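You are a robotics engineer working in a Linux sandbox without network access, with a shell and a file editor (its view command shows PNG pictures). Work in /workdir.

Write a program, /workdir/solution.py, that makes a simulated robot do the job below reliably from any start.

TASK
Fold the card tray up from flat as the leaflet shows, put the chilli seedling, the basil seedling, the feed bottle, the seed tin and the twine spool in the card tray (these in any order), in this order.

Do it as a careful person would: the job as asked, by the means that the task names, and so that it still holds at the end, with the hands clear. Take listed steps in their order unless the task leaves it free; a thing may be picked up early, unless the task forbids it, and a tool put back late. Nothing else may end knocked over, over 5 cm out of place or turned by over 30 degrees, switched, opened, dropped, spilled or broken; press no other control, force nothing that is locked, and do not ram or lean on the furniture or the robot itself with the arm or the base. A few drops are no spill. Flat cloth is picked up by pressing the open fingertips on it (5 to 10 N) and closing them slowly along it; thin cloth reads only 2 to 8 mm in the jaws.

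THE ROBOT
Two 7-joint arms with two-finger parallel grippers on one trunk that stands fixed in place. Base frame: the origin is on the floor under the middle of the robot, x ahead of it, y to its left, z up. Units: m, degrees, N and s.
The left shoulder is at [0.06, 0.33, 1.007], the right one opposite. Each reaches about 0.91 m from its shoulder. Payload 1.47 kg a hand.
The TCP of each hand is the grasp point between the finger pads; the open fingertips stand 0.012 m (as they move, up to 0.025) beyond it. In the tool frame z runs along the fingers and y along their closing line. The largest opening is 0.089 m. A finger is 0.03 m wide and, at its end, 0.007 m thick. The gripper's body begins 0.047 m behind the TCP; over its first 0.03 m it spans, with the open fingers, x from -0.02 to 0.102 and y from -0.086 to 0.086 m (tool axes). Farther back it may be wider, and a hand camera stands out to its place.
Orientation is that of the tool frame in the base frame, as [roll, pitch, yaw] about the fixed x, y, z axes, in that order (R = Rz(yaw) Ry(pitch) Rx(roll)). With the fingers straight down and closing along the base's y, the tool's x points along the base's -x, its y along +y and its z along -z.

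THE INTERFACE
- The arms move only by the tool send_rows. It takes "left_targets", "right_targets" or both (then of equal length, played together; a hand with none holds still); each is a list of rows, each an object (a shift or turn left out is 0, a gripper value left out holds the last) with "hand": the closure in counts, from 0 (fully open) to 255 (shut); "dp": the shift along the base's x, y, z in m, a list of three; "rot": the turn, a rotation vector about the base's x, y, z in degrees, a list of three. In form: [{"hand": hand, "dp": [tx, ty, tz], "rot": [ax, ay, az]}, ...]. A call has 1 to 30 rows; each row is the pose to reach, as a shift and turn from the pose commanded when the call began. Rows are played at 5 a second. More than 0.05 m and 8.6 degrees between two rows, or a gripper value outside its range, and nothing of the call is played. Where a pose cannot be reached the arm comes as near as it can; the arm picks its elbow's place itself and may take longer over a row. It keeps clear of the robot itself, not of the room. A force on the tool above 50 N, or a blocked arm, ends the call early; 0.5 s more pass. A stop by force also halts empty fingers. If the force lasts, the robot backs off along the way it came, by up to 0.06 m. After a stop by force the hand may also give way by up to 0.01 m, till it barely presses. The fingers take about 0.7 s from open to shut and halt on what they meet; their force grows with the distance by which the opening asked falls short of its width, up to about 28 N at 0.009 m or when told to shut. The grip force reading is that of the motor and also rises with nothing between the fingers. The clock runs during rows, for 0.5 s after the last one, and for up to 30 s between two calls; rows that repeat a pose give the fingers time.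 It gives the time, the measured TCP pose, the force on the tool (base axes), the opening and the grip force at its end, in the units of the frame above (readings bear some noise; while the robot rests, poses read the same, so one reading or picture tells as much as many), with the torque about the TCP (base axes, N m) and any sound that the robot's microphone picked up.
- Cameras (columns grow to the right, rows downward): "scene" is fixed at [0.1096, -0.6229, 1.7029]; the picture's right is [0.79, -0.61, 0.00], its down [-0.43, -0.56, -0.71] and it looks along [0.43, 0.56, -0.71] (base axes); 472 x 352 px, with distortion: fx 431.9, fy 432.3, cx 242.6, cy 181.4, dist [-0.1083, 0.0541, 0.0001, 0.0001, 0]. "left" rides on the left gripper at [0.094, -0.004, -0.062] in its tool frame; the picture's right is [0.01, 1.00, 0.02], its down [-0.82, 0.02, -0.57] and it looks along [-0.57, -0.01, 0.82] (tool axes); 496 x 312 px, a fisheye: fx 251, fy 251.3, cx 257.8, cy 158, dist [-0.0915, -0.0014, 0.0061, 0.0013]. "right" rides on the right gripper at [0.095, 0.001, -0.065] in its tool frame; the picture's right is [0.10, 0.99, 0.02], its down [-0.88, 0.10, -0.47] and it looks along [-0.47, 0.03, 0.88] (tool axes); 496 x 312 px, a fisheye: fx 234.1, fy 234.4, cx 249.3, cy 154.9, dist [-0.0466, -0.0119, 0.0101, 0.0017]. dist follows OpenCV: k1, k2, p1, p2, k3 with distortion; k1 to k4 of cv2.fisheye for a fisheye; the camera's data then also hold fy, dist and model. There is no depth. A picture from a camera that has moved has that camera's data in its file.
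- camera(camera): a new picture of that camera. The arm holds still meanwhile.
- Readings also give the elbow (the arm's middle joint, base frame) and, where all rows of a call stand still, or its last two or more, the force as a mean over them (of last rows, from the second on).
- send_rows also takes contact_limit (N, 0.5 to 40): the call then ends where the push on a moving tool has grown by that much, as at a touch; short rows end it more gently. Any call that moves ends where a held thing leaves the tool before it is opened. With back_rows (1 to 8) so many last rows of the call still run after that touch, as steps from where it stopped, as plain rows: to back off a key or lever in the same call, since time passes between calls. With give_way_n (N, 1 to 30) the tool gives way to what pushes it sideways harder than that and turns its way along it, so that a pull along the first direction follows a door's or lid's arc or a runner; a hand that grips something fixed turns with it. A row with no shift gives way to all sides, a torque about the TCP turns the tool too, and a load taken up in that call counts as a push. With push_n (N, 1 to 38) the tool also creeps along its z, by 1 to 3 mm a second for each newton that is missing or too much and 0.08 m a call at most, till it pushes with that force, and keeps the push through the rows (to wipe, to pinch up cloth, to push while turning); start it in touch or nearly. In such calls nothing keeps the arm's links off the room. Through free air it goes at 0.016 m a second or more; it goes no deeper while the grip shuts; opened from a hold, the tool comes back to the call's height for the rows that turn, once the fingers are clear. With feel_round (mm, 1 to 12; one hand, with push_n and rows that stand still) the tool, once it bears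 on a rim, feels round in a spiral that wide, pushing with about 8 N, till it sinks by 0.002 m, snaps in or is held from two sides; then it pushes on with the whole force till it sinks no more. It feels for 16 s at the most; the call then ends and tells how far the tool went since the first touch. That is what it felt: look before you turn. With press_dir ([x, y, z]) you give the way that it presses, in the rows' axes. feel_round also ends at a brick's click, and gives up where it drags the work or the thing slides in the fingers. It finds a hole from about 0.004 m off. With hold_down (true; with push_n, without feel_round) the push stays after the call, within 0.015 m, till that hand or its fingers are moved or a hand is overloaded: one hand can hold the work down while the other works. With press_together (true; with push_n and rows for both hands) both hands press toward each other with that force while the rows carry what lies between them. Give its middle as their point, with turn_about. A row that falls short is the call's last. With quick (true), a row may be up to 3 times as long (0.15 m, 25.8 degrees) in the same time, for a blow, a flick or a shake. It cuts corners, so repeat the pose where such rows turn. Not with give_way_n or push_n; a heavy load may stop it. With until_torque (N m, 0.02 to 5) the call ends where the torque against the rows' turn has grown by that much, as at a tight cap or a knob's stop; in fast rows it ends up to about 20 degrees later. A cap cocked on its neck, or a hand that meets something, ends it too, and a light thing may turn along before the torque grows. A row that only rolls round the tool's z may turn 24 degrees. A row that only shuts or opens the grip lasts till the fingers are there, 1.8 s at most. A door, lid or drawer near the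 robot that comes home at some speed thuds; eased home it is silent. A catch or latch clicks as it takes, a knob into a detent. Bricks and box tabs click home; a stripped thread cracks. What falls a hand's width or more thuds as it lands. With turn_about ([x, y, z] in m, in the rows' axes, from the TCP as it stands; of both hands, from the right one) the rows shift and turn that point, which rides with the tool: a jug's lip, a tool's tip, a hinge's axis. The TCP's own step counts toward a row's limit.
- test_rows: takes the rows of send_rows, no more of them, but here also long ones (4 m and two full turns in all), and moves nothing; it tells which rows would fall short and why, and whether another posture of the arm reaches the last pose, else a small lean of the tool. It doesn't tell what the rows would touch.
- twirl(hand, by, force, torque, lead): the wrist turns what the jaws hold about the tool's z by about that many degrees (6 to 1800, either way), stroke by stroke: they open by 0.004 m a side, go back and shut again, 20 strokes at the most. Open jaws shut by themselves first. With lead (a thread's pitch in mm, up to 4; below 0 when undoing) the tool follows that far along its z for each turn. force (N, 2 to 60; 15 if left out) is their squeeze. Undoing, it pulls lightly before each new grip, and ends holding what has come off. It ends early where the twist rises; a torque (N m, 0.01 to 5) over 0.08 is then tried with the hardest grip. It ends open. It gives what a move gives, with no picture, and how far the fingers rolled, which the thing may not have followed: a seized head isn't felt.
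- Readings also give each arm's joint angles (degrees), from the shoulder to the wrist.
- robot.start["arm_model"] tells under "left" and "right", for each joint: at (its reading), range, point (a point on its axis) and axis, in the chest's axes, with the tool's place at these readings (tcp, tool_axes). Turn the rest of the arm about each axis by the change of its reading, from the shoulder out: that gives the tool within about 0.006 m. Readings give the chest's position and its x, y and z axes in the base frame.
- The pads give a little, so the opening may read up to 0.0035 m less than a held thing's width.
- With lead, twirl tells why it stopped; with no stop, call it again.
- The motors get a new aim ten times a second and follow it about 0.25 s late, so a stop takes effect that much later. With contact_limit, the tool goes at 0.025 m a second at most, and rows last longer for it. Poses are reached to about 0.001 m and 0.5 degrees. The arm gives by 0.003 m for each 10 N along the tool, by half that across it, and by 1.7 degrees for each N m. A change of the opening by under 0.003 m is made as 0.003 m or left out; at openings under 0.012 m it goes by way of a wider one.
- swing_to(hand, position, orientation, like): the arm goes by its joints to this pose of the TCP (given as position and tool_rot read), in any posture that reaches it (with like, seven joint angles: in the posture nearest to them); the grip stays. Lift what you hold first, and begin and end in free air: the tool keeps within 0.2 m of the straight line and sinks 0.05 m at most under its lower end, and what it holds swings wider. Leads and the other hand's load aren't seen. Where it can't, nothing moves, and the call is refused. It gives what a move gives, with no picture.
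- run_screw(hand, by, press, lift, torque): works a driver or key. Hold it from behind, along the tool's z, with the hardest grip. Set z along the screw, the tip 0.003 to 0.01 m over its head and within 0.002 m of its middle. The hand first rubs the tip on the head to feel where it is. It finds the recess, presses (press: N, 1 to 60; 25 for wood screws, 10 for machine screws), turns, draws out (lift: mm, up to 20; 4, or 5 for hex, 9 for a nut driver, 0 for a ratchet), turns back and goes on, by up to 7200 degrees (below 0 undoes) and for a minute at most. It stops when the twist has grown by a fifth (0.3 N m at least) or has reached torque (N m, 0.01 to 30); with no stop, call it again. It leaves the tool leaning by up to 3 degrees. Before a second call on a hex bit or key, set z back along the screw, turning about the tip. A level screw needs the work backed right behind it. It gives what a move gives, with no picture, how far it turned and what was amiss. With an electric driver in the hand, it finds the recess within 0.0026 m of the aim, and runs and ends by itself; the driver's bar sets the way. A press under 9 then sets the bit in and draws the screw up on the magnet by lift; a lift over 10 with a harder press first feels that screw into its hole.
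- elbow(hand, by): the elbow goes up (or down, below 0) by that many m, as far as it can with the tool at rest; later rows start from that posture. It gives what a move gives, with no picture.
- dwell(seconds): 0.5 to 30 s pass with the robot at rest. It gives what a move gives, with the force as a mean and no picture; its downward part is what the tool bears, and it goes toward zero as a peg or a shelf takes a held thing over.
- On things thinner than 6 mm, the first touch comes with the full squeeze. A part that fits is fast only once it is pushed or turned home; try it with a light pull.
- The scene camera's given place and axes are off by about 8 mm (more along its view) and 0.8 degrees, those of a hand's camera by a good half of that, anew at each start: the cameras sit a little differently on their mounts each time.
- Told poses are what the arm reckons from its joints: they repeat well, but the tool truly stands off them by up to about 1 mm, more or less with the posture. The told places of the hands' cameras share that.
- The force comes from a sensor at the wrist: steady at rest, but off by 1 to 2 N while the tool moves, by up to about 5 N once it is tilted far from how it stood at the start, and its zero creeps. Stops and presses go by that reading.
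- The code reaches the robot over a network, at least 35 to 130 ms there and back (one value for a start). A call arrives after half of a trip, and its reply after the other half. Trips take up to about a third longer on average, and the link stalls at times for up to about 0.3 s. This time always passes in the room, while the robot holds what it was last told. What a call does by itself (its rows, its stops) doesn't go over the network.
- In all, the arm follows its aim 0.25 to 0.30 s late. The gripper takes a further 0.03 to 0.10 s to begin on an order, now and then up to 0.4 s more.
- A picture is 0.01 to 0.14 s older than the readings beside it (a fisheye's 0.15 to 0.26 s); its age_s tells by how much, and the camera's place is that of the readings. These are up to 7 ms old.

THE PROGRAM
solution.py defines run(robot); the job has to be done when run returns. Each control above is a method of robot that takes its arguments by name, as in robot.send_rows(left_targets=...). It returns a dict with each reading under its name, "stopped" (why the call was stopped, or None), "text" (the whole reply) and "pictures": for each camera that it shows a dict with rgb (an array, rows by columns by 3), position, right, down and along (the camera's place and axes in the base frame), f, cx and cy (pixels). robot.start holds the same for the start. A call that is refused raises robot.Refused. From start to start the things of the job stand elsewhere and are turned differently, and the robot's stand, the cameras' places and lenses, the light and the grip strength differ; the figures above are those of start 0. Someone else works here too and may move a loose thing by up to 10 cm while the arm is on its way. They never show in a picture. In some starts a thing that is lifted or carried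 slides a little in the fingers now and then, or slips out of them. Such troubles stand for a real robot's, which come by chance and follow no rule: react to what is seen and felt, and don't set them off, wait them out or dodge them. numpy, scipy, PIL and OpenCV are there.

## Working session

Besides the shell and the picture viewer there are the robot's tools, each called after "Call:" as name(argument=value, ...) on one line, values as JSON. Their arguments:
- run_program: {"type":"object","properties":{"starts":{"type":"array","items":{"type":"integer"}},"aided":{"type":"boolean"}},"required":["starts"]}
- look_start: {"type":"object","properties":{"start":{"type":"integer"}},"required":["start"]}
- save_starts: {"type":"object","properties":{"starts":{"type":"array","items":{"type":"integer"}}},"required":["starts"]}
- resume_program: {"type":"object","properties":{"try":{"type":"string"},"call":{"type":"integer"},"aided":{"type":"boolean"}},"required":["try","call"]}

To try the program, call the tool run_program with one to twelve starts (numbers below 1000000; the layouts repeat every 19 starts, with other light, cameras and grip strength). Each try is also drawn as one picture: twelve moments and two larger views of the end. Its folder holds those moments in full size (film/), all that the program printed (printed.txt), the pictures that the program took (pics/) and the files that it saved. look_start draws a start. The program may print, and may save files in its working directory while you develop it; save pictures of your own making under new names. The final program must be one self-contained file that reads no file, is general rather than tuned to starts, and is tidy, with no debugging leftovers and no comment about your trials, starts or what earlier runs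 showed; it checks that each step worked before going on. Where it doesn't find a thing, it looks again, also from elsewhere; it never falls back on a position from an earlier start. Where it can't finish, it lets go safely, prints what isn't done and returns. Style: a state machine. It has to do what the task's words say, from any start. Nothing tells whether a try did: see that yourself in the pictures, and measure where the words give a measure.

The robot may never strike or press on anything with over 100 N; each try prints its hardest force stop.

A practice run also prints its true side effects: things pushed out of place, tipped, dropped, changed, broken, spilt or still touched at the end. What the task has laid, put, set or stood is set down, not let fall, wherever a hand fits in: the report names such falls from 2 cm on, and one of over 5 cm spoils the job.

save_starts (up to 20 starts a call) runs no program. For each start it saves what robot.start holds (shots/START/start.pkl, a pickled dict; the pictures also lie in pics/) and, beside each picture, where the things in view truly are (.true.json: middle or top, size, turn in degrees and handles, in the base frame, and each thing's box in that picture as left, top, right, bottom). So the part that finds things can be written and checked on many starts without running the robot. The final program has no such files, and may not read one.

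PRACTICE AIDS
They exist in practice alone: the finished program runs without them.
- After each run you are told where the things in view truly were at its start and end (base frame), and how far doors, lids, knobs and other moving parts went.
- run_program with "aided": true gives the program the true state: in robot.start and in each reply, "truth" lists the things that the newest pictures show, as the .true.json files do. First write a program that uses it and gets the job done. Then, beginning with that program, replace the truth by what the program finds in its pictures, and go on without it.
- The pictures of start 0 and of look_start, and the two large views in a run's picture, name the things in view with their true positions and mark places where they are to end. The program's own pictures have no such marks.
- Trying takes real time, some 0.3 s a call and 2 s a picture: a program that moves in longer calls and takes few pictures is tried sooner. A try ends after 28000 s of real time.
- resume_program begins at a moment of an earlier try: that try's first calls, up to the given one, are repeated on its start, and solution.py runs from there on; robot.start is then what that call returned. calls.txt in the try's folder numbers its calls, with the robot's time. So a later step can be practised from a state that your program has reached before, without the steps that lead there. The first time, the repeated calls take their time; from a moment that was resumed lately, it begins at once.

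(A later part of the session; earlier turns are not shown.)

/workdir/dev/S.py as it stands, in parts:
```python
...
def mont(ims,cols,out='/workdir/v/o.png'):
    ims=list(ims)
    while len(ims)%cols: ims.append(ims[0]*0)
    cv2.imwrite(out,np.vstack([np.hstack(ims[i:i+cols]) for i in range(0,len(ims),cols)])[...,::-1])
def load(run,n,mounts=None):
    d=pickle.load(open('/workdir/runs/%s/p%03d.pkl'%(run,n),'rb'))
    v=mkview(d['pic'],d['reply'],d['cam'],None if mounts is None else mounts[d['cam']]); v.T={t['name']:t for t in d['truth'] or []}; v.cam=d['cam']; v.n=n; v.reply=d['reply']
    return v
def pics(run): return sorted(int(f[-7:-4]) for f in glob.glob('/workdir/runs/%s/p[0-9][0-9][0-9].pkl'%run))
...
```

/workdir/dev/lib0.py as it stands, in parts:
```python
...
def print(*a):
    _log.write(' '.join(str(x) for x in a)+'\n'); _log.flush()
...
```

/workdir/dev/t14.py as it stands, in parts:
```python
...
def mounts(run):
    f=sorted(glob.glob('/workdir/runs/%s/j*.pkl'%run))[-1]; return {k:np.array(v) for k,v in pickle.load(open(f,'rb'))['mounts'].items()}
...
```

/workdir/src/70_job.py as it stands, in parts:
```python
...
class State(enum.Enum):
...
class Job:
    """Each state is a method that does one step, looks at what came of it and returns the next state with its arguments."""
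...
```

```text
truly, at the start (base frame, m): card tray middle [0.44, 0.212, 0.735], turned -54.0 degrees; chilli seedling middle [0.353, -0.123, 0.778], turned -8.0 degrees; card tray inside top [0.444, 0.214, 0.736], turned -54.0 degrees; basil seedling middle [0.399, -0.187, 0.778], turned -19.0 degrees; feed bottle middle [0.503, -0.123, 0.777], turned 19.0 degrees; seed tin middle [0.438, -0.13, 0.761], turned -41.0 degrees; twine spool middle [0.485, -0.197, 0.765], turned -76.0 degrees; card tray back wall middle [0.518, 0.268, 0.735], turned to 0.0 degrees (shut 90.0, open 0.0); card tray left back ear middle [0.438, 0.376, 0.735], turned to 0.0 degrees (shut 90.0, open 0.0); card tray left outer wall middle [0.36, 0.323, 0.735], turned to 0.0 degrees (shut 90.0, open 0.0); card tray front wall middle [0.363, 0.156, 0.735], turned to 0.0 degrees (shut 90.0, open 0.0); card tray left wall top middle [0.341, 0.349, 0.735], turned to 0.0 degrees (shut 90.0, open 0.0); parts board middle [0.432, -0.153, 0.737], turned -93.0 degrees; card tray right back ear middle [0.596, 0.158, 0.735], turned to 0.0 degrees (shut 90.0, open 0.0); card tray right outer wall middle [0.521, 0.1, 0.735], turned to 0.0 degrees (shut 90.0, open 0.0); card tray left front ear middle [0.285, 0.266, 0.735], turned to 0.0 degrees (shut 90.0, open 0.0)
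truly, at the end (base frame, m): card tray middle [0.428, 0.073, 0.735], turned -90.0 degrees; chilli seedling middle [0.46, 0.123, 0.773], turned -9.0 degrees; card tray inside top [0.432, 0.073, 0.736], turned -90.0 degrees; basil seedling middle [0.395, 0.121, 0.773], turned -31.0 degrees; feed bottle middle [0.429, 0.076, 0.771], turned 109.0 degrees; seed tin middle [0.462, 0.026, 0.756], turned -25.0 degrees; twine spool middle [0.395, 0.026, 0.76], turned -79.0 degrees; parts board middle [0.432, -0.153, 0.737], turned -93.0 degrees; card tray right wall top middle [0.428, -0.032, 0.792], turned to 88.6 degrees (shut 90.0, open 0.0); card tray right outer wall middle [0.428, -0.035, 0.764], turned to 89.5 degrees (shut 90.0, open 0.0); card tray right inner wall middle [0.428, -0.028, 0.764], turned to 90.7 degrees (shut 90.0, open 0.0); seed cloth middle [0.627, -0.365, 0.758], its own corners [[0.529, -0.341, 0.747], [0.602, -0.373, 0.734], [0.719, -0.387, 0.734], [0.622, -0.324, 0.771]], 14% lying open; card tray left wall top middle [0.429, 0.179, 0.792], turned to 87.5 degrees (shut 90.0, open 0.0); card tray left outer wall middle [0.429, 0.182, 0.764], turned to 89.5 degrees (shut 90.0, open 0.0); card tray front wall middle [0.361, 0.073, 0.764], turned to 89.4 degrees (shut 90.0, open 0.0); card tray back wall middle [0.495, 0.073, 0.764], turned to 89.4 degrees (shut 90.0, open 0.0)
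truly, parts that move: card tray back wall turns from 90 (shut) to 0 (open) degrees: 0 at the start, 0 to 159.4 on the way, 89.4 at the end; card tray left back ear turns from 90 (shut) to 0 (open) degrees: 0 at the start, -73.2 to 172 on the way, 89.6 at the end; card tray left outer wall turns from 90 (shut) to 0 (open) degrees: 0 at the start, 0 to 90.1 on the way, 89.5 at the end; card tray front wall turns from 90 (shut) to 0 (open) degrees: 0 at the start, 0 to 160.2 on the way, 89.4 at the end; card tray left wall top turns from 90 (shut) to 0 (open) degrees: 0 at the start, 0 to 98.4 on the way, 87.5 at the end; card tray right back ear turns from 90 (shut) to 0 (open) degrees: 0 at the start, -73.2 to 168.5 on the way, 89.6 at the end; card tray right outer wall turns from 90 (shut) to 0 (open) degrees: 0 at the start, 0 to 90.5 on the way, 89.5 at the end; card tray left front ear turns from 90 (shut) to 0 (open) degrees: 0 at the start, -75.9 to 172 on the way, 89.6 at the end

start 20903: the program ran to its end; ended at 1302 s after 677 calls; force stops 0; side effects: none; picture: runs/073_start20903/film.png
truly, at the start (base frame, m): card tray middle [0.437, 0.192, 0.748], turned -134.0 degrees; chilli seedling middle [0.375, -0.056, 0.795], turned -22.0 degrees; card tray inside top [0.44, 0.189, 0.749], turned -134.0 degrees; basil seedling middle [0.385, -0.135, 0.795], turned -145.0 degrees; feed bottle middle [0.53, -0.12, 0.793], turned -110.0 degrees; seed tin middle [0.439, -0.091, 0.776], turned -68.0 degrees; twine spool middle [0.454, -0.157, 0.78], turned 176.0 degrees; card tray left outer wall middle [0.533, 0.291, 0.748], turned to 0.0 degrees (shut 90.0, open 0.0); card tray left front ear middle [0.467, 0.354, 0.748],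 turned to 0.0 degrees (shut 90.0, open 0.0); card tray front wall middle [0.371, 0.256, 0.748], turned to 0.0 degrees (shut 90.0, open 0.0); card tray left wall top middle [0.554, 0.312, 0.748], turned to 0.0 degrees (shut 90.0, open 0.0); card tray left inner wall middle [0.574, 0.333, 0.748], turned to 0.0 degrees (shut 90.0, open 0.0); card tray left back ear middle [0.598, 0.227, 0.748], turned to 0.0 degrees (shut 90.0, open 0.0); card tray back wall middle [0.503, 0.128, 0.748], turned to 0.0 degrees (shut 90.0, open 0.0); parts board middle [0.431, -0.117, 0.75], turned -108.0 degrees; card tray right outer wall middle [0.34, 0.093, 0.748], turned to 0.0 degrees (shut 90.0, open 0.0)
truly, at the end (base frame, m): card tray middle [0.431, 0.138, 0.748], turned -92.0 degrees; chilli seedling middle [0.465, 0.189, 0.79], turned -94.0 degrees; card tray inside top [0.435, 0.137, 0.749], turned -92.0 degrees; basil seedling middle [0.4, 0.19, 0.79], turned -148.0 degrees; feed bottle middle [0.431, 0.14, 0.788], turned -22.0 degrees; seed tin middle [0.463, 0.085, 0.771], turned 9.0 degrees; twine spool middle [0.397, 0.088, 0.775], turned 174.0 degrees; parts board middle [0.431, -0.117, 0.75], turned -108.0 degrees; card tray left wall top middle [0.435, 0.246, 0.801], turned to 88.1 degrees (shut 90.0, open 0.0); card tray right wall top middle [0.427, 0.029, 0.801], turned to 88.6 degrees (shut 90.0, open 0.0); card tray left outer wall middle [0.435, 0.249, 0.775], turned to 89.5 degrees (shut 90.0, open 0.0); card tray left inner wall middle [0.435, 0.242, 0.775], turned to 91.1 degrees (shut 90.0, open 0.0); card tray right outer wall middle [0.427, 0.026, 0.775], turned to 89.5 degrees (shut 90.0, open 0.0); card tray right inner wall middle [0.427, 0.033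, 0.775], turned to 90.6 degrees (shut 90.0, open 0.0); seed cloth middle [0.634, -0.351, 0.771], its own corners [[0.535, -0.33, 0.76], [0.609, -0.359, 0.747], [0.727, -0.37, 0.747], [0.627, -0.311, 0.785]], 14% lying open; card tray front wall middle [0.365, 0.14, 0.775], turned to 89.4 degrees (shut 90.0, open 0.0)
truly, parts that move: card tray left outer wall turns from 90 (shut) to 0 (open) degrees: 0 at the start, 0 to 90 on the way, 89.5 at the end; card tray left front ear turns from 90 (shut) to 0 (open) degrees: 0 at the start, -75.2 to 172 on the way, 89.6 at the end; card tray front wall turns from 90 (shut) to 0 (open) degrees: 0 at the start, 0 to 159.8 on the way, 89.4 at the end; card tray left wall top turns from 90 (shut) to 0 (open) degrees: 0 at the start, -0.1 to 98.6 on the way, 88.1 at the end; card tray left inner wall turns from 90 (shut) to 0 (open) degrees: 0 at the start, -4.9 to 109.3 on the way, 91.1 at the end; card tray left back ear turns from 90 (shut) to 0 (open) degrees: 0 at the start, -71.9 to 172 on the way, 89.6 at the end; card tray back wall turns from 90 (shut) to 0 (open) degrees: 0 at the start, 0 to 158.8 on the way, 89.4 at the end; card tray right outer wall turns from 90 (shut) to 0 (open) degrees: 0 at the start, 0 to 90.5 on the way, 89.5 at the end

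start 22804: the program ran to its end; ended at 1607 s after 874 calls; force stops 0; side effects: none; picture: runs/073_start22804/film.png
truly, at the start (base frame, m): card tray middle [0.411, 0.266, 0.74], turned -101.0 degrees; chilli seedling middle [0.387, -0.046, 0.787], turned 64.0 degrees; card tray inside top [0.414, 0.265, 0.741], turned -101.0 degrees; basil seedling middle [0.396, -0.137, 0.787], turned -162.0 degrees; feed bottle middle [0.545, -0.084, 0.784], turned -9.0 degrees; seed tin middle [0.463, -0.075, 0.768], turned 158.0 degrees; twine spool middle [0.493, -0.156, 0.769], turned -109.0 degrees; parts board middle [0.449, -0.099, 0.742], turned -103.0 degrees; card tray right inner wall middle [0.375, 0.077, 0.74], turned to -0.0 degrees (shut 90.0, open 0.0); card tray right back ear middle [0.469, 0.119, 0.74], turned to -0.0 degrees (shut 90.0, open 0.0); card tray right wall top middle [0.38, 0.105, 0.74], turned to -0.0 degrees (shut 90.0, open 0.0); card tray right outer wall middle [0.385, 0.133, 0.74], turned to 0.0 degrees (shut 90.0, open 0.0); card tray front wall middle [0.326, 0.282, 0.74], turned to -0.0 degrees (shut 90.0, open 0.0); card tray back wall middle [0.496, 0.249, 0.74], turned to -0.0 degrees (shut 90.0, open 0.0); card tray right front ear middle [0.303, 0.151, 0.74], turned to 0.0 degrees (shut 90.0, open 0.0); card tray left outer wall middle [0.437, 0.398, 0.74], turned to 0.0 degrees (shut 90.0, open 0.0)
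truly, at the end (base frame, m): card tray middle [0.42, 0.152, 0.74], turned -91.0 degrees; chilli seedling middle [0.393, 0.203, 0.782], turned 57.0 degrees; card tray inside top [0.423, 0.152, 0.741], turned -91.0 degrees; basil seedling middle [0.451, 0.202, 0.782], turned -114.0 degrees; feed bottle middle [0.419, 0.158, 0.779], turned -167.0 degrees; seed tin middle [0.446, 0.102, 0.763], turned 172.0 degrees; twine spool middle [0.388, 0.102, 0.763], turned -21.0 degrees; parts board middle [0.449, -0.099, 0.742], turned -103.0 degrees; card tray left wall top middle [0.422, 0.258, 0.791], turned to 90.6 degrees (shut 90.0, open 0.0); card tray left outer wall middle [0.422, 0.262, 0.765], turned to 89.4 degrees (shut 90.0, open 0.0); card tray left inner wall middle [0.422, 0.254, 0.766], turned to 88.6 degrees (shut 90.0, open 0.0); card tray right wall top middle [0.417, 0.046, 0.791], turned to 88.9 degrees (shut 90.0, open 0.0); seed cloth middle [0.659, -0.299, 0.762], its own corners [[0.559, -0.289, 0.752], [0.635, -0.31, 0.739], [0.753, -0.308, 0.739], [0.648, -0.26, 0.776]], 14% lying open; card tray right outer wall middle [0.417, 0.043, 0.765], turned to 89.4 degrees (shut 90.0, open 0.0); card tray right inner wall middle [0.417, 0.05, 0.766], turned to 90.3 degrees (shut 90.0, open 0.0); card tray front wall middle [0.359, 0.153, 0.765], turned to 89.4 degrees (shut 90.0, open 0.0)
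truly, parts that move: card tray right inner wall turns from 90 (shut) to 0 (open) degrees: -0 at the start, -5.3 to 109.8 on the way, 90.3 at the end; card tray right back ear turns from 90 (shut) to 0 (open) degrees: -0 at the start, -71.4 to 169.6 on the way, 89.5 at the end; card tray right wall top turns from 90 (shut) to 0 (open) degrees: -0 at the start, -0 to 99.5 on the way, 88.9 at the end; card tray right outer wall turns from 90 (shut) to 0 (open) degrees: 0 at the start, 0 to 90.5 on the way, 89.4 at the end; card tray front wall turns from 90 (shut) to 0 (open) degrees: -0 at the start, -0 to 159.2 on the way, 89.4 at the end; card tray back wall turns from 90 (shut) to 0 (open) degrees: -0 at the start, -0 to 158.7 on the way, 89.4 at the end; card tray right front ear turns from 90 (shut) to 0 (open) degrees: 0 at the start, -73.1 to 169.5 on the way, 89.5 at the end; card tray left outer wall turns from 90 (shut) to 0 (open) degrees: 0 at the start, 0 to 89.9 on the way, 89.4 at the end
```

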